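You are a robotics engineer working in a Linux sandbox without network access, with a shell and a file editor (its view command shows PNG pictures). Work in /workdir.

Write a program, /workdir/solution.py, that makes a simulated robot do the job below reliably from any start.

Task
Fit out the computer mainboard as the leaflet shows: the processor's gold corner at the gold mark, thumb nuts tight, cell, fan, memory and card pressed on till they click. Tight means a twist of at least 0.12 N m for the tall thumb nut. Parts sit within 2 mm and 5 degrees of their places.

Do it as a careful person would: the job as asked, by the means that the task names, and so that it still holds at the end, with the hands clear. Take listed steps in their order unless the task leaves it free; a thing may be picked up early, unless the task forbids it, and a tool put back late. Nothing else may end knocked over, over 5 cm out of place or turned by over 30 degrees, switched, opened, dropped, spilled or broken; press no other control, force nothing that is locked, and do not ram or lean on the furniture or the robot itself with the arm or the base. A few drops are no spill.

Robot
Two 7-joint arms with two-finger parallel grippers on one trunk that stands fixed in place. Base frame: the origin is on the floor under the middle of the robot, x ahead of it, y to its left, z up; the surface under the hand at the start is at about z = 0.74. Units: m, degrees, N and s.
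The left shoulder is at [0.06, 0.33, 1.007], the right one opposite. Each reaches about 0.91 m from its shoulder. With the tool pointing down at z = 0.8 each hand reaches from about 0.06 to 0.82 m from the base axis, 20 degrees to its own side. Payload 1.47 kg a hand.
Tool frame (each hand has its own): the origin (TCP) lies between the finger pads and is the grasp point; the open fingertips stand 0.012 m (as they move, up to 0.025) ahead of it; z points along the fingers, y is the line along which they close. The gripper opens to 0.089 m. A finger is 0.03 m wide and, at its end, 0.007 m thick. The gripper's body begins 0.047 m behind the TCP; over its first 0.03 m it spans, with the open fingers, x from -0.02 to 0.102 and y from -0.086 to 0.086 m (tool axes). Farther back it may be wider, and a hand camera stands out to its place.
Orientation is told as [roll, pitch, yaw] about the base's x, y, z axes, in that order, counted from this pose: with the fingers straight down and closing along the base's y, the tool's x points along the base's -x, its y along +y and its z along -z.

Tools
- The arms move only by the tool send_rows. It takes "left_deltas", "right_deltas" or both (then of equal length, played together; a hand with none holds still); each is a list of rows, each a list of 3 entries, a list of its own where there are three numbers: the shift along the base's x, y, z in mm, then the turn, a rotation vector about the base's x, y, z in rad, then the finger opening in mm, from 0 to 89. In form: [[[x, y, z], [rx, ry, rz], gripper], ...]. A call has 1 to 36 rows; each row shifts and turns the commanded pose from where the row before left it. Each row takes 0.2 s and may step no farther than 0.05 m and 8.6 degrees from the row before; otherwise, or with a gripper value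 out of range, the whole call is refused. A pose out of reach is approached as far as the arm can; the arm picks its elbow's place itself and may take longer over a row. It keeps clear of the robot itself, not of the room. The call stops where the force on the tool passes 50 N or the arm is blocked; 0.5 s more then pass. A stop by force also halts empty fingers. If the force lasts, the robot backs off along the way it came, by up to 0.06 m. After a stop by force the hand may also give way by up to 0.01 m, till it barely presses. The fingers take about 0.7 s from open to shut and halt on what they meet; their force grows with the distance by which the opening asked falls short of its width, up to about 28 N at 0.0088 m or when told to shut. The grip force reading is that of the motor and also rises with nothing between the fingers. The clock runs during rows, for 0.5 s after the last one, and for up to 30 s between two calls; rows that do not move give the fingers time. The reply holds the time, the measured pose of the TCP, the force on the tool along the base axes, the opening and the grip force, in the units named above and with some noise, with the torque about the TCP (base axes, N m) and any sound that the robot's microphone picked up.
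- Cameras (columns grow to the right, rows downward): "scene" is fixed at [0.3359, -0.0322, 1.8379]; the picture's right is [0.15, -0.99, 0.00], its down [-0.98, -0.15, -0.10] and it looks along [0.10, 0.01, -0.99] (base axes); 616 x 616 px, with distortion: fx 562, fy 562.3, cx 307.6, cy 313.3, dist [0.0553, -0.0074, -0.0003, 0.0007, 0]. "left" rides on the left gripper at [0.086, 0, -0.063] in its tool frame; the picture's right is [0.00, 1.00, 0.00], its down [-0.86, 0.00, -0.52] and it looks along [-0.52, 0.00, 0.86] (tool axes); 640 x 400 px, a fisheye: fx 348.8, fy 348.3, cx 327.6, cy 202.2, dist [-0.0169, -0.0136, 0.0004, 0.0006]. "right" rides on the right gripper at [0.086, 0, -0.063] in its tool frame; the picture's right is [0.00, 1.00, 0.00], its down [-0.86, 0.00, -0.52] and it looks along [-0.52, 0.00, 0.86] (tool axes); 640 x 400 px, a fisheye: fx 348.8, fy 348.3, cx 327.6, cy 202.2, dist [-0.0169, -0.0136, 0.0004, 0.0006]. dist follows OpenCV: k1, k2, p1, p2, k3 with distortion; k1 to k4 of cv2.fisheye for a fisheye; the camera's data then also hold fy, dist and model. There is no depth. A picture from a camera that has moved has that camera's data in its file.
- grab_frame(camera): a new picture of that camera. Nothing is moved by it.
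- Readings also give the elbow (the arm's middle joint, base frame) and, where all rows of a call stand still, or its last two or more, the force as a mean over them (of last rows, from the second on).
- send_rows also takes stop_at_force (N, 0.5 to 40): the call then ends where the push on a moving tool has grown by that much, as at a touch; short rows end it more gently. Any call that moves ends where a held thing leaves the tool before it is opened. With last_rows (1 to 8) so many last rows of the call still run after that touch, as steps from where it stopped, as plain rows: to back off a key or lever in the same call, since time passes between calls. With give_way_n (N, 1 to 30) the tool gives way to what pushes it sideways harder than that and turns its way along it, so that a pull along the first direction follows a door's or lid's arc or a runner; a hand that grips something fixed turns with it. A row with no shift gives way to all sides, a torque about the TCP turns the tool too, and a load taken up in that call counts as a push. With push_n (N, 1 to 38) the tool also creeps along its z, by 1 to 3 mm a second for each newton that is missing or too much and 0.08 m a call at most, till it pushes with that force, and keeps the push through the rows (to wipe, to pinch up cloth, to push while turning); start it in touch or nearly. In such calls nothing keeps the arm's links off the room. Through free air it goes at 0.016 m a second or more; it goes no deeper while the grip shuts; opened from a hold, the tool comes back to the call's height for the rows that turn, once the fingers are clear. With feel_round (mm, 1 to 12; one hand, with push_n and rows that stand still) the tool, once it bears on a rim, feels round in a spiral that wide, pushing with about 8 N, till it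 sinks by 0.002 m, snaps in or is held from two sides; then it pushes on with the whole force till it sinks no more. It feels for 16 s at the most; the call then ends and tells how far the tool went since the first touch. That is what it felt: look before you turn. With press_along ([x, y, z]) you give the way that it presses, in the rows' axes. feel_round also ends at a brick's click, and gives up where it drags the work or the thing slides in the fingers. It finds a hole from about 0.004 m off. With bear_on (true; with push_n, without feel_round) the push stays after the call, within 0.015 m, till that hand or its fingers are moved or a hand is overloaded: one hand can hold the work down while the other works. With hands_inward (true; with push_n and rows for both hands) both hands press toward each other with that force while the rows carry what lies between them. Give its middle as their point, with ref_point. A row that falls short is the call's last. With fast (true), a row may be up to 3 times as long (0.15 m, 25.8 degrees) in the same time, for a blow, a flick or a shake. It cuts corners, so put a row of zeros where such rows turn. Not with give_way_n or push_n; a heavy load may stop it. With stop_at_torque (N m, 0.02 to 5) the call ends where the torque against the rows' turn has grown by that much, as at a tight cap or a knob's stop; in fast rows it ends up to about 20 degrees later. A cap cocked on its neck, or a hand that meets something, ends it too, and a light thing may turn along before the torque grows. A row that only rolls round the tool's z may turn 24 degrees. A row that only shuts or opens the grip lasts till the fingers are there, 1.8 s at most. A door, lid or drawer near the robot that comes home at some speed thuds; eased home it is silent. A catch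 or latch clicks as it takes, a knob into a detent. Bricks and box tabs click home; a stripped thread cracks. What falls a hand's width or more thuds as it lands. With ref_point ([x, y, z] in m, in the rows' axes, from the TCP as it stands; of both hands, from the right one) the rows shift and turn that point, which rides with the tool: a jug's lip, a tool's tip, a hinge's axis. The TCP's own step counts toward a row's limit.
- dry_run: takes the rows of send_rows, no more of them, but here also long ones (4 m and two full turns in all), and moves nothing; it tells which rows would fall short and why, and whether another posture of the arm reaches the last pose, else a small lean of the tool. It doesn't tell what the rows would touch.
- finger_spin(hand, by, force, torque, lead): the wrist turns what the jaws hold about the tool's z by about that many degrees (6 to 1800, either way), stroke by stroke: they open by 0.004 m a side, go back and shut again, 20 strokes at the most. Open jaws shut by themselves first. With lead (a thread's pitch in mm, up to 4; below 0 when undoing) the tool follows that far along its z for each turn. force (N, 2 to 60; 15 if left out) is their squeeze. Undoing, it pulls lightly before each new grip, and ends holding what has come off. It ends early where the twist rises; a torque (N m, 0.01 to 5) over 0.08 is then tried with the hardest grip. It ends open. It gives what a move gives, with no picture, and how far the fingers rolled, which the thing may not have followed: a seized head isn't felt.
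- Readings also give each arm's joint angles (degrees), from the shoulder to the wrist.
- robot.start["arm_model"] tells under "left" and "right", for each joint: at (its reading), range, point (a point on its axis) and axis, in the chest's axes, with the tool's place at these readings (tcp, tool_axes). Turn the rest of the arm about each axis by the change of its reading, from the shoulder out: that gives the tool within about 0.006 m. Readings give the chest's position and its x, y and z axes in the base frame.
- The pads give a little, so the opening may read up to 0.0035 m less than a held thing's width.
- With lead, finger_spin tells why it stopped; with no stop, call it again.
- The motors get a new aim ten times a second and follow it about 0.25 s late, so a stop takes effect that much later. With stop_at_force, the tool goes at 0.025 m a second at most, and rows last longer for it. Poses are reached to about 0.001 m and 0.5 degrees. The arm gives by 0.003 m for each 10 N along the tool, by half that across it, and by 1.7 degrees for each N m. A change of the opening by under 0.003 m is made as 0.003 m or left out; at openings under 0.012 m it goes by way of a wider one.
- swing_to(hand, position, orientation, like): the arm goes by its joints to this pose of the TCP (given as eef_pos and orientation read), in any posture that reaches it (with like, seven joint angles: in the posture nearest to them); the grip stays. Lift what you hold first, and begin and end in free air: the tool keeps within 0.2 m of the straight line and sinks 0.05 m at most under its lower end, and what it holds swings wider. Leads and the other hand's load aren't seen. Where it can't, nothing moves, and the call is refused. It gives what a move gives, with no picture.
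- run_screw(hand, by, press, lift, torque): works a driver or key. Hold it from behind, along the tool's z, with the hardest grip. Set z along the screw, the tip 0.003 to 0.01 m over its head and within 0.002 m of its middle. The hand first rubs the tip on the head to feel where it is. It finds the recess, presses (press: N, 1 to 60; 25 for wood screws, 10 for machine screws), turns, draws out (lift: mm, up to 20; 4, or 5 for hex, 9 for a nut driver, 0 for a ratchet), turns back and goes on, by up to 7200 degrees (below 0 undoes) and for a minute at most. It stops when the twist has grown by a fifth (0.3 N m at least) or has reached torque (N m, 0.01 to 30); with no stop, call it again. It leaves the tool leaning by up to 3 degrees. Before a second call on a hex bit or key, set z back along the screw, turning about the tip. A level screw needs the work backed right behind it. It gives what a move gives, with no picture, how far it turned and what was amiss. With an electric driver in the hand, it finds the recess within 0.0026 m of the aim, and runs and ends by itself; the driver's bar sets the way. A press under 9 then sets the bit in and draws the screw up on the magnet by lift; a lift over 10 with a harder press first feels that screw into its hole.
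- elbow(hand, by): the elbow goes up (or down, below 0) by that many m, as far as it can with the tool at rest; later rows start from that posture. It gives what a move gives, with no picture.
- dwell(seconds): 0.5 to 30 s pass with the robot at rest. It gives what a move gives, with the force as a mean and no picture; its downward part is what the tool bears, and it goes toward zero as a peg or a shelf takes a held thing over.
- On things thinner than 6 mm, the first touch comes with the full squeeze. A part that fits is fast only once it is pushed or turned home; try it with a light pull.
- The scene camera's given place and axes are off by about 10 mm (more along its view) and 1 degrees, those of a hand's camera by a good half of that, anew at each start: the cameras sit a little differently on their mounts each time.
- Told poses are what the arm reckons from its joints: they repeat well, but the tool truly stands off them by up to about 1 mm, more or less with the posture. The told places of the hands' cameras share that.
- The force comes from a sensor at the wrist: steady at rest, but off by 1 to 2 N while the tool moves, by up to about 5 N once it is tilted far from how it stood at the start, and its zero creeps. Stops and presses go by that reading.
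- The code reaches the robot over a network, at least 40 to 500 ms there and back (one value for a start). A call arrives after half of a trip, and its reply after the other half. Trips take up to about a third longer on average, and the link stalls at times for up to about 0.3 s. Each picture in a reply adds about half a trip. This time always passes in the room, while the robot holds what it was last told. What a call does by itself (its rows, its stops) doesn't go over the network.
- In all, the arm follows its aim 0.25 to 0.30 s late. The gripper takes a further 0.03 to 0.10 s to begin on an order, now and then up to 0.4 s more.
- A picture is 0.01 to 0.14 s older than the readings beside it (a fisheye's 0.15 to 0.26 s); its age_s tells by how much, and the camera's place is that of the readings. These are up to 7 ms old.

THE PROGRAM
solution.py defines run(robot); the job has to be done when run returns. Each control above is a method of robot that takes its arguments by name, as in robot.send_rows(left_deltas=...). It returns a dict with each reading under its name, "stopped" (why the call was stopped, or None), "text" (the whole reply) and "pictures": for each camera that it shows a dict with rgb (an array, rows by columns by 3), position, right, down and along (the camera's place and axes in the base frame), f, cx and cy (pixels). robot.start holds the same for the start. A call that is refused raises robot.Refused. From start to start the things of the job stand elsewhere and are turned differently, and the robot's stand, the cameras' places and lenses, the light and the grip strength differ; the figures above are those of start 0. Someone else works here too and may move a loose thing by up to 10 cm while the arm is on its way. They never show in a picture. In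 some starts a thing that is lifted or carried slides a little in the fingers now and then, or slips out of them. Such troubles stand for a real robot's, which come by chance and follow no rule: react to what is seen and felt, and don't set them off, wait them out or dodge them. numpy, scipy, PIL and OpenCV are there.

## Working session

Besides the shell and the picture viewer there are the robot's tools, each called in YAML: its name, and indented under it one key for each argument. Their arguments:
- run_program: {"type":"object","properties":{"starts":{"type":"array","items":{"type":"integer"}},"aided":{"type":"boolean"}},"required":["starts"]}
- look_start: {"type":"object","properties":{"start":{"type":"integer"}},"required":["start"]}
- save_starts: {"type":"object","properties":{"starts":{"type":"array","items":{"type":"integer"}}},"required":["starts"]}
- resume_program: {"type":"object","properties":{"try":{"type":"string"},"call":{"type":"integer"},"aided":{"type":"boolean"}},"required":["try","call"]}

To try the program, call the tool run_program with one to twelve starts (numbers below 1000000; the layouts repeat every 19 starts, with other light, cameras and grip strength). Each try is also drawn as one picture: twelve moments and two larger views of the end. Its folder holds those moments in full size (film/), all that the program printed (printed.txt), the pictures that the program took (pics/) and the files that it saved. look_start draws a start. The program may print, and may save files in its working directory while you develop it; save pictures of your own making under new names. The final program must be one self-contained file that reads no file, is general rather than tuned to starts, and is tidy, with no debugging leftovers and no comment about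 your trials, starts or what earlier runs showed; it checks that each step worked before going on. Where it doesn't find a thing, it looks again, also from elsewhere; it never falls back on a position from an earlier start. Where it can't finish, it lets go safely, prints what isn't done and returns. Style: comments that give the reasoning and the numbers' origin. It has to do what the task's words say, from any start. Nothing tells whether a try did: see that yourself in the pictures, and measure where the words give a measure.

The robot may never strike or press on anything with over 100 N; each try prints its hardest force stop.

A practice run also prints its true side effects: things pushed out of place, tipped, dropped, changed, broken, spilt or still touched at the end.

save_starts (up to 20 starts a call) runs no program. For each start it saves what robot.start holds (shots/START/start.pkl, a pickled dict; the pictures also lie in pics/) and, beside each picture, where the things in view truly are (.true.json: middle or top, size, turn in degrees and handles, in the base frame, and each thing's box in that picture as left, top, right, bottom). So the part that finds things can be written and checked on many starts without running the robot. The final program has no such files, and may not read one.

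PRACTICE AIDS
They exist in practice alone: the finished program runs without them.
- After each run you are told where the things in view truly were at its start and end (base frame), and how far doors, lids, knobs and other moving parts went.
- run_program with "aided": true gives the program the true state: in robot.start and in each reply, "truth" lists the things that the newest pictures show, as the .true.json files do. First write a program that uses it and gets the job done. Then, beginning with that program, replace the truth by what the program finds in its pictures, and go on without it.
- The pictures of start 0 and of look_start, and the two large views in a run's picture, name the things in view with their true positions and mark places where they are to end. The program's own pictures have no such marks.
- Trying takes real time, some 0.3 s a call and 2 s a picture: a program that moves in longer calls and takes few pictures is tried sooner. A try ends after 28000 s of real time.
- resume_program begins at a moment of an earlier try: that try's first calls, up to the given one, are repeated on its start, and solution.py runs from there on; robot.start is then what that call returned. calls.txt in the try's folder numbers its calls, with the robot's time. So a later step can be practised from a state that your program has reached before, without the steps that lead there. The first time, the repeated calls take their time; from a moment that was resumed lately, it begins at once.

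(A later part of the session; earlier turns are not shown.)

```bash
cd /workdir; cat src/40_arm.py src/45_calibrate.py
```

```text
# ---------------------------------------------------------------------------
# The arms
# ---------------------------------------------------------------------------

FINGERS_DOWN = np.diag([-1.0, 1.0, -1.0, 1.0])
# The stated place of a hand camera; its axes are the picture's right, down and along.
STATED_MOUNT = shift(86.3, 0, -63) @ turn(y=-31.15) @ turn(z=90)
WIDE_OPEN = 88.0
HOVER = 45.0  # from this high over a grip, the camera sees the part past the fingertips
RIGHTMOST_ELBOW = -390.0  # the wall on the right stands as near as 0.49 m, and the elbow is thick


def hand(yaw, lean=0.0):
    """Tool axes with the fingers down and the camera towards this bearing. A lean turns the
    tool about the line along which it closes, and raises the camera's side."""
    return turn(z=yaw + 180) @ FINGERS_DOWN @ turn(y=lean)


# Out of the other arm's way, and higher than anything on the table.
PARKING = {'left': shift(330, 380, 980) @ hand(0), 'right': shift(330, -320, 980) @ hand(0)}


class Chain:
    """An arm's kinematics, for many postures at once."""

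    def __init__(self, start, name):
        model = start['arm_model'][name]
        chest = shift(*np.multiply(start['chest position'], 1000))
        chest[:3, :3] = np.transpose(start['chest axes'])
        self.zero, self.range = np.array(model['at']), np.array(model['range'])
        self.points = apply(chest, np.multiply(model['point'], 1000))
        self.axes = unit(model['axis'] @ chest[:3, :3].T)
        tool = shift(*np.multiply(model['tcp'], 1000))
        tool[:3, :3] = Rotation.from_matrix(np.transpose(model['tool_axes'])).as_matrix()
        self.tool = chest @ tool
        self.shoulder = self.points[1]

    def forward(self, joints):
        """The tool's poses, and the joints' points and axes."""
        turns = np.radians(joints - self.zero)[..., None] * self.axes
        turns = Rotation.from_rotvec(turns.reshape(-1, 3)).as_matrix().reshape(-1, 7, 3, 3)
        links = np.tile(np.eye(4), (len(joints), 7, 1, 1))
        links[..., :3, :3] = turns
        links[..., :3, 3] = self.points - np.einsum('njab,jb->nja', turns, self.points)
        for j in range(1, 7):
            links[:, j] = links[:, j - 1] @ links[:, j]
        points = np.einsum('njab,jb->nja', links[..., :3, :3], self.points) + links[..., :3, 3]
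        return links[:, 6] @ self.tool, points, np.einsum('njab,jb->nja', links[..., :3, :3], self.axes)

    def solve(self, poses):
        """Joint angles for these poses, with the elbow straight above the line from shoulder to
        wrist, where it is clear of the room. NaN where a pose is out of reach."""
        poses = np.asarray(poses).reshape(-1, 4, 4)
        out = poses[:, :3, 3] - 250 * poses[:, :3, 2] - self.shoulder
        joints = np.tile([0.0, 20, 0, 90, 0, 70, 0], (len(poses), 1))
        joints[:, 0] = np.degrees(np.arctan2(out[:, 1], out[:, 0])) * self.axes[0, 2]
        moving = [0, 1, 3, 4, 5]
        for _ in range(25):
            # The last joint only rolls the tool, so first the TCP and the tool's z are met.
            tools, points, axes = self.forward(joints)
            miss = np.c_[poses[:, :3, 3] - tools[:, :3, 3], 300 * (poses[:, :3, 2] - tools[:, :3, 2])]
            if np.abs(miss).max() < 0.05:
                break
            slopes = np.concatenate([np.cross(axes, tools[:, None, :3, 3] - points),
                                     300 * np.cross(axes, tools[:, None, :3, 2])], -1)[:, moving]
            change = np.linalg.solve(slopes @ slopes.transpose(0, 2, 1) + 100 * np.eye(5), slopes @ miss[..., None])[..., 0]
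            joints[:, moving] += np.degrees(change / np.maximum(1, np.abs(change).max(1, keepdims=True) / 0.4))
        x, wanted = tools[:, :3, 0], poses[:, :3, 0]
        joints[:, 6] = np.degrees(np.arctan2(np.sum(np.cross(x, wanted) * axes[:, 6], 1), np.sum(x * wanted, 1)))
        inside = ((joints > self.range[:, 0] + 4) & (joints < self.range[:, 1] - 4)).all(1)
        inside &= points[:, 3, 1] > RIGHTMOST_ELBOW
        joints[~inside | (norm(miss, axis=1) > 0.5)] = np.nan
        return joints


class Camera:
    def __init__(self):
        self.mount = STATED_MOUNT
        self.balance = np.ones(3, np.float32)


class Setback(Exception):
    """A step has gone wrong, but may be tried anew."""


class Slipped(Setback):
    def __init__(self, thing):
        super().__init__(f'the {thing.kind.name} has slipped out of the fingers')
        self.thing = thing


class Arm:
    """One arm with its hand camera, its latest readings and what it holds."""

    def __init__(self, robot, name):
        self.robot, self.name, self.partner = robot, name, None
        self.chain, self.camera = Chain(robot.start, name), Camera()
        self.parking = PARKING[name]
        self.too_high = 0.0  # by so much its heights read too high
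        self.load = self.grip = None  # the held thing, in the tool's frame, and how it is held
        self.clicks = 0
        self.take_readings(robot.start)
        self.aim = self.pose  # the commanded pose, from which the rows count
        self.jaws = min(self.opening, WIDE_OPEN)  # the commanded opening

    def take_readings(self, reply):
        def reading(key):
            return np.array(reply[f'{self.name}_{key}'], float)

        self.pose = shift(*1000 * reading('eef_pos') - self.too_high * UP)
        self.pose[:3, :3] = Rotation.from_euler('xyz', reading('orientation'), degrees=True).as_matrix()
        self.pose = self.pose @ FINGERS_DOWN
        self.opening, self.joints, self.force = 1000 * reading('opening'), reading('joint angles'), reading('ft_force')

    def read(self, reply, pushed=False):
        """Takes in the reply to a move of this arm, and tells why it was stopped, if it was."""
        for arm in self, self.partner:
            arm.take_readings(reply)
        self.clicks += bool(re.search('heard:.*(snap|click)', reply['text']))
        # A stop or a push moves the commanded pose, too.
        if reply['stopped'] or pushed:
            self.aim = self.pose
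        for arm in self, self.partner:
            # The pads give by 3.5 mm at the most, and empty jaws shut farther.
            if arm.load and arm.opening < arm.grip.width - 4.5:
                thing, arm.load = arm.held, None
                raise Slipped(thing)
        return reply['stopped']

    def count_heights_from(self, too_high):
        self.too_high += too_high
        self.pose, self.aim = shift(z=-too_high) @ self.pose, shift(z=-too_high) @ self.aim

    @property
    def held(self):
        return Thing(self.load.kind, self.pose @ self.load.pose)

    @property
    def solids(self):
        return solids(self.pose, gripper(self.opening))

    def solids_at(self, tools):
        """The hand and its load at these poses."""
        if not self.load:
            return solids(tools, gripper(max(self.jaws, self.opening), min(self.jaws, self.opening)))
        return np.concatenate([solids(tools, gripper(self.opening)),
                               solids(tools @ self.load.pose, self.load.kind.shape.boxes)], -3)

    def look(self):
        picture = self.robot.grab_frame(camera=self.name)['pictures'][self.name]
        # The camera's axes are told to more digits than the tool's angles.
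        axes = np.transpose([picture[key] for key in ('right', 'down', 'along')])
        tool = self.pose.copy()
        tool[:3, :3] = Rotation.from_matrix(axes).as_matrix() @ STATED_MOUNT[:3, :3].T
        return View(picture, tool, self.opening, self.camera)

    def reaches(self, poses):
        return np.isfinite(self.chain.solve(poses)[:, 0])

    def raised(self, pose, z):
        """This pose at least so high, and drawn in or out as far as the arm's reach then demands."""
        inward = unit((self.chain.shoulder - place_of(pose)) * [1, 1, 0])
        poses = [shift(*(by * inward + max(0, z - pose[2, 3]) * UP)) @ pose for by in (0, 10, 25, 50, 90, -30, -70, -120)]
        return poses[self.reaches(poses).argmax()]

    def rows(self, start, end, pace=40.0):
        """The rows of a straight move, with this many mm in each."""
        travel, rotation = place_of(end) - place_of(start), turn_between(start, end)
        count = int(np.ceil(max(norm(travel) / pace, np.degrees(norm(rotation)) / 8, 1e-3)))
        return [[(travel / count).tolist(), (rotation / count).tolist(), self.jaws]] * count

    def still(self, count=1):
        return [[[0, 0, 0], [0, 0, 0], self.jaws]] * count

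    def send(self, rows, **options):
        """Plays the rows, and tells whether one of the stops in the options has ended them."""
        for first in range(0, len(rows), 36):
            for travel, rotation, _ in rows[first:first + 36]:
                self.aim = shift(*place_of(self.aim) + travel) @ turn(*np.degrees(rotation)) @ shift(*-place_of(self.aim)) @ self.aim
            reply = self.robot.send_rows(**{f'{self.name}_deltas': rows[first:first + 36]}, **options)
            if self.read(reply, 'push_n' in options):
                if not options:
                    raise Setback(f'the {self.name} arm was {reply["stopped"]}')
                return True
        return False

    def move(self, *way, pace=40.0, **options):
        """Goes through these poses."""
        rows = [row for a, b in zip((self.aim, *way), way) for row in self.rows(a, b, pace)]
        return self.send(rows + self.still(2), **options)

    def steer(self, pose, pace=40.0, **options):
        """Goes on to this pose from the measured one. Friction leaves the arm about 0.6 mm behind
        its aim, so this is more exact than move, as long as the arm keeps its direction."""
        return self.send(self.rows(self.pose, pose, pace) + self.still(2), **options)

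    def orbit(self, centre, angle, rise, count, **options):
        """Turns about the vertical through the centre, in so many rows."""
        about = shift(*place_of(centre))
        way = [about @ shift(z=rise * part) @ turn(z=angle * part) @ inv(about) @ self.aim for part in np.linspace(0, 1, count + 1)]
        rows = [[(place_of(b) - place_of(a)).tolist(), [0, 0, np.radians(angle / count)], self.jaws] for a, b in zip(way, way[1:])]
        return self.send(rows + self.still(), **options)

    def swing(self, joints):
        """Goes by its joints to this posture, and tells whether the robot found a way there."""
        pose = self.chain.forward(joints[None])[0][0]
        angles = Rotation.from_matrix((pose @ FINGERS_DOWN)[:3, :3]).as_euler('xyz', degrees=True)
        try:
            reply = self.robot.swing_to(hand=self.name, position=((place_of(pose) + self.too_high * UP) / 1000).tolist(),
                                        orientation=angles.tolist(), like=joints.tolist())
        except self.robot.Refused:
            return False
        self.aim = pose
        if self.read(reply):
            raise Setback(f'the {self.name} arm was {reply["stopped"]}')
        return True

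    def set_jaws(self, opening):
        self.jaws = float(np.clip(opening, 0, WIDE_OPEN))
        self.send(self.still(3))

    def take_hold(self, thing, grip):
        """Shuts the jaws on the thing, and tells whether they found its width."""
        self.set_jaws(grip.shut)
        if not -3.5 < self.opening - grip.width < 2:
            return False
        # The jaws centre the thing and square it up; a shift and a turn in their own plane remain.
        miss = inv(self.pose) @ thing.pose @ grip.pose
        miss = shift(miss[0, 3], 0, miss[2, 3]) @ turn(y=np.degrees(np.arctan2(miss[0, 2], miss[2, 2])))
        self.load, self.grip = Thing(thing.kind, miss @ inv(grip.pose)), grip
        return True

    def release(self, opening):
        self.load = None
        self.set_jaws(opening)

    def leave(self, opening):
        """Lets go of a part that has been set down, and rises clear of it."""
        self.release(opening)
        # Fingertips that stand on the processor's rim would catch its edges and draw it up.
        if self.grip.play < 6:
            self.move(shift(z=3) @ self.pose, pace=1.5)
            self.set_jaws(self.grip.width + 16)
        self.move(shift(z=10) @ self.pose, pace=3)
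        self.move(shift(z=HOVER - 10) @ self.aim)

    def press(self, limit):
        """Pushes down till something clicks, or with this force, and tells whether it did."""
        clicks, unloaded = self.clicks, self.force
        outward = unit((place_of(self.pose) - self.chain.shoulder) * [1, 1, 0])
        for _ in range(25):
            force = self.force - unloaded
            if self.clicks > clicks or force[2] > limit:
                break
            # The joints give so that a push downward also pushes outward, which would jam the
            # part. So the aim gives way to the side force, and a fifth of each step goes inward.
            down = 3.0 if force[2] > 3 else 1.5
            travel = 0.2 * force * [1, 1, 0] - down * (UP + 0.2 * outward * (force[2] > 2))
            self.send([[(travel / 2).tolist(), [0, 0, 0], self.jaws]] * 2 + self.still())
        self.move(self.pose, pace=4)
        return self.clicks > clicks


# ---------------------------------------------------------------------------
# Finding the board, and calibrating the hand cameras on it
# ---------------------------------------------------------------------------

LOOKING_DOWN = 31.0  # the lean at which a hand camera looks straight down


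def overhead(x, y, z, yaw=0.0):
    """The tool's pose that has the camera here, looking straight down."""
    axes = hand(yaw, LOOKING_DOWN)
    return shift(*(np.array([x, y, z]) - place_of(axes @ STATED_MOUNT))) @ axes


def board_in(view):
    """The board's pose as this picture alone tells it, or None. It is the largest green thing."""
    grid = lattice(250, 950, -450, 550, 3)
    colours, shown = view.plan(at_height(grid, TABLE_Z + TRAY))
    green = shown & (colours @ GREEN > 0.06 * (colours.mean(-1) + 20))
    green = cv2.morphologyEx(green.astype(np.uint8), cv2.MORPH_CLOSE, np.ones((7, 7), np.uint8))
    count, labels, sizes, _ = cv2.connectedComponentsWithStats(green)
    if count < 2:
        return None
    middle, _, angle = cv2.minAreaRect(grid[labels == 1 + sizes[1:, 4].argmax()].astype(np.float32))
    fits = [refine(BOARD, [view], shift(*middle, TABLE_Z + TRAY) @ turn(z=angle + 90 * quarter), [8, 8, 15, 1, 1, 4],
                   (12, 8, 5, 3, 2)) for quarter in range(4)]
    pose, agreement = max(fits, key=lambda fit: fit[1])
    return pose if agreement > 0.45 else None


def board_near(view, pose, radius):
    """The board's pose in a picture whose camera may be off by this radius, or None."""
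    offsets = lattice(-radius, radius, -radius, radius, 2).reshape(-1, 2)
    best = offsets[np.argsort(-sweep(BOARD, view, pose, offsets, 2.5))[[0, 4, 12]]]
    fits = [refine(BOARD, [view], shift(*offset) @ pose, [4, 4, 8, 1, 1, 2], (10, 6, 4, 3, 2)) for offset in best]
    pose, agreement = max(fits, key=lambda fit: fit[1])
    return pose if agreement > 0.45 else None


def hand_and_eye(sightings, board):
    """The mount and the board's level pose that explain these pairs of a tool pose and the
    board's pose in the camera's frame."""
    corners = at_height(np.array(square(0, 0, 80), float), 0.0)

    def misses(x):
        mount, pose = STATED_MOUNT @ step(x[:6]), board @ step([*x[6:9], 0, 0, x[9]])
        return np.concatenate([(apply(tool @ mount @ seen, corners) - apply(pose, corners)).ravel()
                               for tool, seen in sightings] + [x[:3] / 8, x[3:6] / 0.8])

    x = least_squares(misses, np.zeros(10), loss='soft_l1').x
    return STATED_MOUNT @ step(x[:6]), board @ step([*x[6:9], 0, 0, x[9]])


def polish(camera, views, board):
    """Fits the camera's mount and the board's place on the table to the edges in all these pictures."""
    mount = camera.mount

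    def flat(x):
        return board @ step([*x[6:9], 0, 0, x[9]])

    sightings = [(view, BOARD, lambda x, tool=view.tool: inv(tool @ mount @ step(x[:6])) @ flat(x)) for view in views]
    x, counts = adjust(sightings, [3, 3, 3, 0.5, 0.5, 0.5, 3, 3, 0, 1], (6, 4, 3, 2))
    camera.mount = mount @ step(x[:6])
    return flat(x), share(counts)


def levelled(board):
    """The board's pose, put flat on the table."""
    return shift(*board[:2, 3], TABLE_Z + TRAY) @ turn(z=yaw_of(board))


def colour_balance(views, board):
    """The gains that make the rim of the board's steel tray the slightly bluish grey that it is."""
    rim = [place for along in range(-90, 91, 6) for side in (-102, 102) for place in ((along, side), (side, along))]
    rim = apply(board, at_height(np.array(rim, float), -9.0))
    colour = np.median(np.concatenate([view.colours(rim) for view in views]), 0)
    return np.float32(colour.mean() / colour * [0.98, 0.99, 1.03])


def bare_spots(views, board):
    """Places on the table before the board, those with the plainest surroundings first."""
    grid = at_height(lattice(-260, -100, -140, 140, 2) + board[:2, 3], TABLE_Z)
    clutter = np.inf
    for view in views:
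        colours, shown = view.plan(grid)
        edges = norm(cv2.morphologyEx(colours, cv2.MORPH_GRADIENT, np.ones((3, 3))), axis=-1)
        edges = np.where(shown, edges, 1000).astype(np.float32)
        clutter = np.minimum(clutter, cv2.dilate(edges, np.ones((33, 33)), borderValue=1000))
    return grid[::8, ::8].reshape(-1, 3)[np.argsort(clutter[::8, ::8].ravel())]
```

```bash
cd /workdir; cat src/50_search.py src/60_grips.py
```

```text
# ---------------------------------------------------------------------------
# Finding things
# ---------------------------------------------------------------------------


class Rest:
    """A way for a thing to lie. The pose counts from the support under the thing's middle, and
    it may be turned by any of the yaws. It tilts by about the wobble, as on a peg or a mat's edge.
    What has fallen on the board is propped up at any height, and may tilt much more."""

    def __init__(self, pose=np.eye(4), yaws=(0, 360), wobble=0.3, on_board=False):
        self.pose, self.yaws, self.wobble, self.on_board = pose, yaws, wobble, on_board

    def fallen(self, on_board):
        return Rest(self.pose, self.yaws, 15 if on_board else max(self.wobble, 6), on_board)


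ROUND = (0, 1)


class Kind:
    """What one sort of thing looks like. It is sought where its hue (weights and least value)
    or, without one, any edge shows densely within the window (mm). The slack (mm) sets how
    finely. A turn by the symmetry about its z leaves it as it was; round things get 15 degrees.
    A small, plain outline fits clutter rather well, so a greater share of it has to match.
    The toppled rests are only looked for after a mishap."""

    def __init__(self, name, shape, rests, symmetry, slack, window, hue=None, density=0.1, share=0.35, toppled=()):
        self.name, self.shape, self.rests, self.slack, self.share = name, shape, rests, slack, share
        self.symmetry, self.window, self.hue, self.density = symmetry, window, hue, density
        self.on_table, self.on_board = ([rest.fallen(on_board) for rest in (*rests, *toppled)] for on_board in (False, True))
        self.turns = np.array([turn(z=angle) for angle in range(0, 360, symmetry)])
        corners = np.concatenate(shape.boxes)
        self.middle = (corners.min(0) + corners.max(0)) / 2
        edges = apply(rests[0].pose, shape.pieces[:, 0])
        self.radius, self.height = max(norm(edges[:, :2], axis=1)), np.median(edges[:, 2])

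    def aligned(self, pose, like):
        """Of the poses that look the same as this one, the nearest to the other."""
        between = pose[:3, :3].T @ like[:3, :3]
        angle = np.degrees(np.arctan2(between[1, 0] - between[0, 1], between[0, 0] + between[1, 1]))
        return pose @ turn(z=angle if self.symmetry <= 15 else self.symmetry * round(angle / self.symmetry))


class Thing:
    def __init__(self, kind, pose, rest=None, counts=(0, 0)):
        self.kind, self.pose, self.rest = kind, pose, rest or kind.rests[0]
        visible, matching = counts
        self.share, self.evidence = matching / max(visible, 1), matching - BY_CHANCE * visible

    @property
    def middle(self):
        return apply(self.pose, self.kind.middle)

    @property
    def foot(self):
        """The point of its support from which its rest counts."""
        return place_of(self.pose @ inv(self.rest.pose))

    @property
    def solids(self):
        return solids(self.pose, self.kind.shape.boxes)

    def overlaps(self, others):
        return bool(others) and gaps(self.solids, np.concatenate([other.solids for other in others]), 0).min() < -2.5


BY_CHANCE = 0.33  # the share of a wrong outline that may meet edges all the same
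NUT_LYING = shift(z=7.5) @ turn(y=83.6) @ shift(z=-22.5)  # on its tip and the rim of its knob
SPACER_LYING = shift(z=6) @ turn(y=90) @ shift(z=-6)
STICK_FLAT = [shift(z=3.4) @ turn(y=side) @ shift(z=-16.75) for side in (90, -90)]
CARD_FACE_UP = shift(0, 31, 1.5) @ turn(x=90)
CARD_FACE_DOWN = shift(0, -31, 10.7) @ turn(y=4.8) @ turn(x=-90)  # on its bracket and its cooler

MAINBOARD = Kind('mainboard', BOARD, [Rest(shift(z=TRAY))], 360, 5, 60, (GREEN, 0.1))
LEAFLET = Kind('leaflet', leaflet_shape(), [Rest(LEAFLET_LEAN, (-15, 15))], 360, 5, 30)
PEG_MAT = Kind('peg mat', peg_mat_shape(), [Rest()], 360, 8, 60, (-GOLD, -0.08), 0.4)
CLIP_MAT = Kind('clip mat', clip_mat_shape(), [Rest(yaws=(0, 180))], 180, 8, 60, (-GOLD, -0.08), 0.4)
MATS = PEG_MAT, CLIP_MAT
PROCESSOR = Kind('processor', processor_shape(), [Rest()], 360, 2.5, 45, (GREEN, 0.12))
CELL = Kind('cell', cell_shape(), [Rest(yaws=ROUND)], 15, 1.5, 24, density=0.2, share=0.55)
SPACER = Kind('spacer', spacer_shape(), [Rest(yaws=ROUND)], 15, 1.3, 12, density=0.3, share=0.66, toppled=[Rest(SPACER_LYING)])
SINK = Kind('heat sink', sink_shape(), [Rest(yaws=(0, 180))], 180, 3, 50, density=0.45)
NUT = Kind('thumb nut', nut_shape(), [Rest(NUT_LYING, wobble=6), Rest(yaws=ROUND, wobble=2)], 15, 2.3, 18, density=0.3, share=0.42)
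FAN = Kind('fan', fan_shape(), [Rest(yaws=(0, 90))], 90, 3, 25, (BLUE, 0.25))
STICK = Kind('memory stick', stick_shape(), [Rest(wobble=3)], 360, 3, 25, (RED, 0.5), share=0.42, toppled=[*map(Rest, STICK_FLAT)])
CARD = Kind('card', card_shape(), [Rest(CARD_FACE_UP, wobble=5), Rest(CARD_FACE_DOWN, wobble=5)], 360, 3.5, 35, (BLUE, 0.25))

SIDEWAYS = 240  # farther to the side of a camera, things are too small and too much hidden
CLOSE_BY = 12  # the radius within which a thing is sought finely, where it has been seen before


def level(z):
    """A floor that has this height everywhere."""
    return lambda place: z


def promising(kind, view, centre, radius, z, pitch):
    """The places round the centre where this picture may show the middle of such a thing."""
    eye = view.pose[:2, 3]
    if norm(centre - eye) > radius + SIDEWAYS:
        return np.zeros((0, 2))
    low = np.maximum(centre - radius, eye - SIDEWAYS) - kind.window
    high = np.minimum(centre + radius, eye + SIDEWAYS) + kind.window
    grid = lattice(low[0], high[0], low[1], high[1], pitch)
    points = at_height(grid, z + kind.height)
    colours, shown = view.plan(points)
    brightness, density = colours.mean(-1) + 20, kind.density
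    if view.earlier:
        cue, density = norm(colours - view.earlier.plan(points)[0], axis=-1) > 0.25 * brightness, 0.3
    elif kind.hue is None:
        cue = norm(cv2.morphologyEx(colours, cv2.MORPH_GRADIENT, np.ones((3, 3))), axis=-1) > 0.2 * brightness
    else:
        cue = colours @ kind.hue[0] > kind.hue[1] * brightness
    cue &= cv2.erode(np.uint8(shown), np.ones((3, 3))) > 0
    window = int(kind.window / pitch) | 1
    dense = (cv2.blur(np.float32(cue), (window, window)) > density) | (radius <= CLOSE_BY)
    return grid[dense & shown & (norm(grid - centre, axis=-1) <= radius) & (norm(grid - eye, axis=-1) <= SIDEWAYS)]


def guesses(kind, rests, view, centre, radius, floor):
    """Rough poses of such a thing round the centre, each with its score."""
    slack = kind.slack / 2 if radius <= CLOSE_BY else kind.slack
    places = promising(kind, view, centre[:2], radius, floor(centre), 1.5 * slack)
    tiles = np.floor(places / np.clip(1.8 * kind.radius, 15, 100))
    for tile in np.unique(tiles, axis=0):
        here = places[(tiles == tile).all(1)]
        middle = here.mean(0)
        support = shift(*middle, floor(middle))
        for rest in rests:
            for yaw in np.arange(*rest.yaws, np.degrees(1.7 * slack / kind.radius)):
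                pose = support @ turn(z=yaw) @ rest.pose
                scores = sweep(kind.shape, view, pose, here - middle, slack)
                yield scores.max(), Thing(kind, shift(*(here[scores.argmax()] - middle)) @ pose, rest)


def fitted_to(views, guess, floor):
    """The thing whose edges fit these pictures best, near the guess, or None."""
    kind, rest, foot, pose = guess.kind, guess.rest, guess.foot, guess.pose
    eyes = sorted((v for v in views if v.shows(apply(inv(v.pose), foot), fingers=False)),
                  key=lambda view: norm(place_of(view.pose) - foot))[:3]
    if not eyes:
        return None
    if not rest.on_board:
        # The guess slides along the line of sight onto the support that is really under it.
        sight = foot - place_of(eyes[0].pose)
        pose = shift(*sight * (floor(foot) - foot[2]) / sight[2]) @ pose
    lift = 0.6 + 0.4 * rest.wobble
    pose, _ = refine(kind.shape, eyes, pose, [8, 8, lift, rest.wobble, rest.wobble, 10], (int(4 + 2 * kind.slack), 5, 3, 2))
    visible, matching = np.sum([matches(view, kind.shape, inv(view.pose) @ pose) for view in eyes], 0)
    # A few edges match anywhere, so at least two thirds of one whole outline are asked for.
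    visible = max(visible, 0.67 * len(kind.shape.seen_from(apply(inv(pose), place_of(eyes[0].pose)))))
    return Thing(kind, pose, rest, (visible, matching)) if matching > BY_CHANCE * visible else None


def best_of(things):
    return max(filter(None, things), key=lambda thing: thing.evidence, default=None)


def search(kind, rests, views, floor, known, centre, radius, last_seen=None):
    """The best match of this kind round the centre, clear of the known things, or None."""
    taken = [thing for thing in known if thing.kind not in MATS or kind in MATS]
    views = [view.without(taken) for view in views]
    rough = [scored for view in views for scored in guesses(kind, rests, view, centre, radius, floor)]
    tried = [last_seen] if last_seen else []
    for _, guess in sorted(rough, key=lambda scored: -scored[0])[:200]:
        if len(tried) < 10 and not any(alike(guess, other) for other in tried) and not guess.overlaps(taken):
            tried.append(guess)

    def best_fit(candidates):
        fits = (fitted_to(views, guess, floor) for guess in candidates)
        return best_of(fit for fit in fits if fit and not fit.overlaps(taken))

    # A fit can catch on a highlight or a shadow, so it is begun again from all round.
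    found = best_fit(tried)
    for size in 0.8, 2.2, 2.2, 0.8:
        if found and (size < 1 or found.share < 0.75):
            nudged = [Thing(kind, shift(*nudge) @ found.pose, found.rest) for nudge in circle(0, 0, size * kind.slack, 6)]
            found = best_of([found, best_fit(nudged)])
    return found if found and found.share > kind.share else None


def alike(a, b):
    return a.rest is b.rest and norm(a.middle - b.middle) < 3 * a.kind.slack and apart(a.pose, b.pose)[1] < 20


# ---------------------------------------------------------------------------
# Ways to hold the parts
# ---------------------------------------------------------------------------


def gripper(opening, width=None):
    """The hand as boxes in the tool's frame, for all openings between these two."""
    width = opening if width is None else width
    tip, inner, outer = max(tip_z(opening), tip_z(width)), width / 2, opening / 2
    finger = [box(-16, 16, inner, outer + 7, tip - 6, tip), box(-16, 16, inner, outer + 14, tip - 48, tip - 6),
              box(-20, 20, inner, outer + 45, -65, -25)]
    body = [box(-20, 20, -52, 52, -65, -47), box(-38, 38, -52, 52, -130, -65), box(30, 106, -22, 22, -130, -47),
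            box(-45, 45, -45, 45, -290, -130)]
    return finger + [opposite(b) for b in finger] + body


# What a grip is good for: fitting the part, offering it to the other hand, or only shifting it.
# A makeshift holds less of the part, and is for getting it out of a tight place.
FIT, OFFER, SHIFT, MAKESHIFT = range(4)


class Grip:
    """The tool's pose in a part's frame. The jaws come in open by the play beyond the part's
    width. With feel, the fingertips go down till they touch, as there is little to take."""

    def __init__(self, pose, width, play, use, cost, feel):
        self.pose, self.width, self.play, self.use, self.cost, self.feel = pose, width, play, use, cost, feel
        self.open, self.release = width + play, width + min(play, 7)
        self.shut = max(width - 10, 0)  # 8.8 mm short of the width gives the full force


def pinches(frame, yaws, leans, width, rise, play=12, use=FIT, cost=0.0, feel=False):
    """Grips from above the frame, with the lowest corner of the pads at the height of its origin.
    Leaning lengthens the arm's reach, but the pads then overlap the part, which rises above their
    corner, only in a wedge. That wedge's centre is put over the origin."""
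    for yaw, lean in itertools.product(yaws, leans):
        ahead = np.clip(rise / 3 / np.tan(np.radians(lean + 1e-3)), 4, 15)
        before, after = frame @ turn(z=yaw), shift(x=-ahead) @ hand(0, lean) @ shift(15, 0, -tip_z(width))
        yield Grip(before @ after, width, play, use, cost + lean / 6, feel)
        for aside in (0,) if lean else (0, -9, 9):
            pose = before @ shift(aside, 0, min(0.3 * rise, 2.5)) @ after
            yield Grip(pose, width, min(play, 6), MAKESHIFT, cost + lean / 6 + abs(aside) / 9, feel)


LEANS = 0, 8, 16, 24, 32, 40
ALONG_X, ALONG_Y, ALL_ROUND = (0, 180), (90, 270), (0, 90, 180, 270)
ON_SIDE, OTHER_SIDE, CARD_FACE, CARD_BACK = turn(y=-90), turn(y=90), turn(x=-90), turn(x=90)
GRIPS = {
    # By its lid, with the fingertips on the green rim, so that they stay clear of the socket.
    PROCESSOR: [*pinches(shift(z=1.7), ALL_ROUND, LEANS[:3], 30.2, 2.7, play=4, feel=True)],
    CELL: [*pinches(shift(z=0.5), [0], LEANS[:2], 20, 2.7)],
    # A toppled spacer is offered at the very edge of the pads, which leaves its other end free.
    SPACER: [*pinches(shift(z=5), [0], LEANS, 12, 7), *pinches(shift(z=8), [0], LEANS[:2], 12, 4, play=6, cost=4),
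             *(grip for grip in pinches(shift(z=-10.5) @ ON_SIDE @ shift(z=-4), ALONG_X, LEANS[:1], 12, 10, 10, OFFER) if grip.use == OFFER),
             *pinches(shift(z=6) @ ON_SIDE @ shift(z=-4), ALL_ROUND, LEANS, 12, 10, 10, SHIFT)],
    SINK: [*pinches(shift(z=16), (0, 90), LEANS[:4], 55.5, 17, play=14)],
    # The knob is taken above the heat sink's pins. A lying nut is taken by its shaft, or failing
    # that by its knob or end to end, to be laid down at a better place.
    NUT: [*pinches(shift(z=35.5), [0], LEANS[:4], 17.7, 9.5, play=8.5),
          *pinches(shift(z=10) @ ON_SIDE @ shift(z=-3.8), ALONG_X, LEANS, 9.8, 8.7, 16, OFFER, feel=True),
          *pinches(shift(z=16) @ ON_SIDE @ shift(z=-3.8), ALONG_X, LEANS, 9.8, 8.7, 12, OFFER, 1, feel=True),
          *pinches(shift(z=39) @ ON_SIDE @ shift(z=-4), ALONG_X, LEANS, 17.7, 12, 12, SHIFT),
          *pinches(shift(z=22.5) @ ON_SIDE @ shift(z=-2.5), ALONG_Y, LEANS, 45, 7, 14, SHIFT)],
    FAN: [*pinches(shift(z=3), [0], LEANS[:4], 55.8, 12, play=16)],
    # Only the thin ends of the fingers fit between two sticks on the board. A stick that lies
    # flat is taken by its edges, near an end so as to leave its middle to the other hand.
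    STICK: [*pinches(shift(z=25), ALONG_Y, range(0, 33, 4), 6.8, 8.5, play=14),
            *pinches(shift(z=28), ALONG_Y, range(0, 33, 4), 6.8, 5.5, play=14, cost=0.5),
            *(grip for side in (ON_SIDE, OTHER_SIDE) for y, use in ((-42, OFFER), (42, OFFER), (0, SHIFT))
              for grip in pinches(shift(0, y, 16.75) @ side @ shift(z=-2.4), ALONG_Y, LEANS[:3], 33.5, 5.8, 12, use, feel=True))],
    # The card is fitted by its cooler and picked up by its port or, face down, by its edges.
    CARD: [*pinches(shift(8.3, 3.85, 35), ALONG_X, LEANS[:3], 9.3, 13, play=16),
           *pinches(shift(-47.6, 2.8, 30.6) @ CARD_FACE, ALONG_Y, LEANS[:4], 19.4, 11, 12, OFFER),
           *pinches(shift(-39, 4, 30.6) @ CARD_FACE, ALONG_X, LEANS[:1], 17.1, 9, 12, OFFER, 2),
           *pinches(shift(8.3, 3, 34.2) @ CARD_FACE, ALONG_X, LEANS[:4], 27.9, 5.5, 12, SHIFT),
           *pinches(shift(8.3, 3.2, 34.2) @ CARD_FACE, ALONG_Y, LEANS[:4], 35.8, 5.3, 10, SHIFT),
           *pinches(shift(-38, 4.5, 26.2) @ CARD_BACK, ALONG_X, LEANS[:1], 52.4, 5, 14, OFFER)],
}
# The shut fingers, set on top of the cell.
FINGERTIPS = [grip for grip in pinches(shift(z=3.2), [0], LEANS[:3], 0, 0.1, play=0) if grip.use == FIT]
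```

```bash
cd /workdir; cat src/70_plan.py
```

```text
# ---------------------------------------------------------------------------
# What is where, and how a part gets to its place
# ---------------------------------------------------------------------------


class Scene:
    def __init__(self):
        self.board = None
        self.things = []  # all that lies about
        self.mounted = []  # the kind of each fitted part, and its pose on the board
        self.snags = []  # the tool's poses at which a grip has failed

    def fitted(self):
        return [Thing(kind, self.board @ place) for kind, place in self.mounted]

    def known(self, but=None):
        if self.board is None:
            return []
        return [Thing(MAINBOARD, self.board), *self.fitted(), *(thing for thing in self.things if thing is not but)]

    def loose(self, kind):
        return [thing for thing in self.things if thing.kind is kind]

    def solids(self, but=None):
        table = solids(shift(z=TABLE_Z), [box(-2000, 2000, -2000, 2000, -1000, 0)])
        return np.concatenate([table, *(thing.solids for thing in self.known(but))])

    def floor(self, place):
        """The height of the table, mat or pedestal at this place. Pegs and clips carry nothing."""
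        z = TABLE_Z
        for mat in (thing for thing in self.things if thing.kind in MATS):
            x, y, _ = apply(inv(mat.pose), [*place[:2], TABLE_Z])
            for low, high in mat.kind.shape.boxes:
                if min((high - low)[:2]) > 11 and low[0] - 2 < x < high[0] + 2 and low[1] - 2 < y < high[1] + 2:
                    z = max(z, TABLE_Z + high[2])
        return z

    def settle(self, thing):
        """A fit can put a part a little too low; this lifts it out of the table or the board."""
        supports = self.solids()[:2]
        thing.pose = shift(z=np.clip(-gaps(thing.solids, supports).min() - 0.3, 0, 4)) @ thing.pose
        return thing


def effort(arm, tools, boxes, obstacles):
    """How awkward each of these tool poses is for work from above; infinite where impossible."""
    cost = np.full(len(tools), np.inf)
    upright = np.flatnonzero((tools[:, 2, 2] < -0.65) & (np.abs(tools[:, 2, 1]) < 0.25))
    if not len(upright):
        return cost
    tools = tools[upright]
    # The arm also has to come in from above, and to have some reach left for corrections.
    above = tools.copy()
    above[:, :3, 3] += 6 * unit((tools[:, :3, 3] - arm.chain.shoulder) * [1, 1, 0]) + HOVER * UP
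    joints = arm.chain.solve([tools, above]).reshape(2, -1, 7)
    stretched = np.maximum(40 - joints[..., 3].min(0), 0) / 15
    wound_up = np.maximum(np.abs(joints[0, :, 6]) - 100, 0) / 50
    room = gaps(solids(tools, boxes), obstacles, 4).min(1)
    tight = np.sum((4 - room) ** 2, 1) / 4
    # The wrist keeps clear of the other arm, and of the wall on the right.
    wrists = tools[:, :2, 3] - 250 * tools[:, :2, 2]
    barred = (room.min(1) < 0) | (wrists[:, 1] < np.minimum(tools[:, 1, 3], -350) - 20)
    for name, parking in PARKING.items():
        barred |= (name != arm.name) & (norm(wrists - parking[:2, 3], axis=1) < 220)
    cost[upright] = np.where(barred | np.isnan(stretched), np.inf, stretched + wound_up + tight + 15 * np.abs(tools[:, 2, 1]))
    return cost


def choices(arms, kind, poses, grips, obstacles, releasing=False, snags=()):
    """For each arm and grip that can do it, the least effort to hold a part at one of these
    poses, and that pose, turned by whichever of the part's symmetries suits."""
    poses = (np.array(poses)[:, None] @ kind.turns).reshape(-1, 4, 4)
    best = {}
    for arm, grip in itertools.product(arms, grips):
        tools = poses @ grip.pose
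        cost = effort(arm, tools, gripper(grip.release if releasing else grip.open, grip.width), obstacles)
        for snag in snags:  # what has failed is rather tried from another side
            cost += 3 * ((norm(tools[:, :3, 3] - place_of(snag), axis=1) < 15) & (tools[:, :3, 1] @ snag[:3, 1] > 0.85))
        if np.isfinite(cost.min()):
            best[arm, grip] = cost.min() + grip.cost, poses[cost.argmin()]
    return best


def meeting(giver, offer, taker, hold, kind, obstacles):
    """The effort of the easiest hand-over, and the part's pose at it as the giver's grip and as
    the taker's counts it. The tools lean equally to both sides, each towards its own arm."""
    holds = kind.turns @ hold.pose
    between = gaps(solids(holds, gripper(hold.open, hold.width)), solids(offer.pose, gripper(offer.open, offer.width)), 10)
    room = between.min((1, 2))
    best = np.inf, None, None
    if room.max() < 2:
        return best
    own, other = offer.pose[:3, 2], holds[:, :3, 2]
    down, across = unit(own + other), unit(own - other) * (1 if giver.name == 'right' else -1)
    upright = np.tile(np.eye(4), (len(holds), 1, 1))
    upright[:, :3, :3] = np.stack([np.cross(across, -down), across, -down], 1)
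    upright[:, :3, 3] = -np.einsum('nij,nj->ni', upright[:, :3, :3], (holds[:, :3, 3] + place_of(offer.pose)) / 2)
    # Before the board's near edge both arms reach well, and nothing would fall on the board.
    for extra, (x, z, yaw) in enumerate(itertools.product((420, 470), (850, 900), (0, 25, -25))):
        poses = shift(x, 0, z) @ turn(z=yaw) @ upright
        cost = np.where(room < 2, np.inf, (10 - room) / 4 + extra / 10)
        for arm, tools, grip in (giver, poses @ offer.pose, offer), (taker, poses @ holds, hold):
            joints = arm.chain.solve([tools, tools @ shift(z=-80)]).reshape(2, -1, 7)
            cost += np.nan_to_num(np.maximum(np.abs(joints[..., 6]).max(0) - 100, 0) / 50, nan=np.inf)
            cost[gaps(solids(tools, gripper(grip.open)), obstacles).min((1, 2)) < 20] = np.inf
        if cost.min() < best[0]:
            best = cost.min(), poses[cost.argmin()], poses[cost.argmin()] @ kind.turns[cost.argmin()]
        if best[0] < (10 - room.max()) / 4 + 1:
            break
    return best


class Plan:
    """A part is taken at the start by an arm with a grip, perhaps handed over, and put down at
    the goal: its place on the board if the plan is final, else a better place on the table."""

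    def __init__(self, cost, arm, grip, start, goal, handover=None, final=True):
        self.cost, self.arm, self.grip, self.start, self.goal = cost, arm, grip, start, goal
        self.handover, self.final = handover, final


def direct_plan(kind, takes, puts, obstacles):
    """The easiest plan that joins one of the ways to take a part to one of those to fit it."""
    best = Plan(np.inf, *[None] * 4)
    for (arm, grip), (cost, start) in sorted(takes.items(), key=lambda item: item[1][0]):
        for (other, hold), (more, goal) in sorted(puts.items(), key=lambda item: item[1][0]):
            if cost + more >= best.cost:
                break
            if other is arm and hold is grip:
                best = Plan(cost + more, arm, grip, start, goal)
            elif other is not arm and grip.use == OFFER:
                passing, given, taken = meeting(arm, grip, other, hold, kind, obstacles)
                if cost + more + passing < best.cost:
                    best = Plan(cost + more + passing, arm, grip, start, goal, (hold, given, taken))
    return best


def free_spots(scene, but):
    """Places on the table within easy reach of both arms, those with the most room first."""
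    spots = at_height(lattice(340, 560, -240, 240, 20).reshape(-1, 2), TABLE_Z)
    probes = solids([shift(*spot) for spot in spots], [box(-1, 1, -1, 1, 1, 3)])
    room = gaps(probes, scene.solids(but)[1:], 90).min((1, 2))
    return spots[np.argsort(norm(spots[:, :2] - (440, 0), axis=1) / 20 - room)]


def resting_place(scene, arm):
    """A pose in which the arm can lay down what it holds: as such a part lies, or else on its foot."""
    kind, spot = arm.load.kind, shift(*free_spots(scene, None)[0])
    for rest in [rest.pose for rest in kind.on_table] + [np.eye(4)]:
        poses = np.array([spot @ turn(z=yaw) @ rest @ turned for yaw in range(0, 360, 30) for turned in kind.turns])
        cost = effort(arm, shift(z=4) @ poses @ inv(arm.load.pose), gripper(arm.grip.open, arm.grip.width), scene.solids())
        if np.isfinite(cost.min()):
            return poses[cost.argmin()]
    # It is held so askew that none of these can be had.
    upright = spot @ hand(0) @ arm.load.pose
    lowest = min(apply(upright, list(itertools.product(*corners.T)))[:, 2].min() for corners in kind.shape.boxes)
    return shift(z=TABLE_Z - lowest) @ upright


DETOUR = 8.0  # the effort that putting a part down and taking it anew is worth


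def plan_for(scene, arms, thing, places, only_aside=False):
    """The easiest plan to get this part to one of these places on the board, or None."""
    kind, obstacles = thing.kind, scene.solids(but=thing)
    grips = [grip for grip in GRIPS[kind] if grip.use != MAKESHIFT]
    puts = choices(arms, kind, scene.board @ places, [grip for grip in grips if grip.use == FIT], obstacles, True)
    spot = shift(*free_spots(scene, thing)[0])
    for at_hand in grips, [grip for grip in GRIPS[kind] if grip.use == MAKESHIFT]:
        takes = choices(arms, kind, [thing.pose], at_hand, obstacles, snags=scene.snags)
        best = direct_plan(kind, {} if only_aside else takes, puts, obstacles)
        for (arm, grip), (cost, start) in sorted(takes.items(), key=lambda item: item[1][0])[:3]:
            if cost + DETOUR >= best.cost:
                break
            # The part keeps the side up that it has.
            lying = thing.rest.pose @ inv(thing.pose) @ start
            for yaw in range(0, 360, 45):
                goal = spot @ turn(z=yaw) @ lying
                down = effort(arm, np.array([shift(z=0.5) @ goal @ grip.pose]), gripper(grip.open, grip.width), obstacles)[0]
                if cost + down + DETOUR < best.cost:
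                    onward = direct_plan(kind, choices(arms, kind, [goal], grips, obstacles), puts, obstacles)
                    # An upright stick would fall over on the table, which costs a hand-over.
                    total = cost + down + onward.cost + DETOUR * (3 if kind is STICK and tilt_of(goal) < 45 else 1)
                    if total < best.cost:
                        best = Plan(total, arm, grip, start, goal, final=False)
        if np.isfinite(best.cost):
            return best
    return None
```

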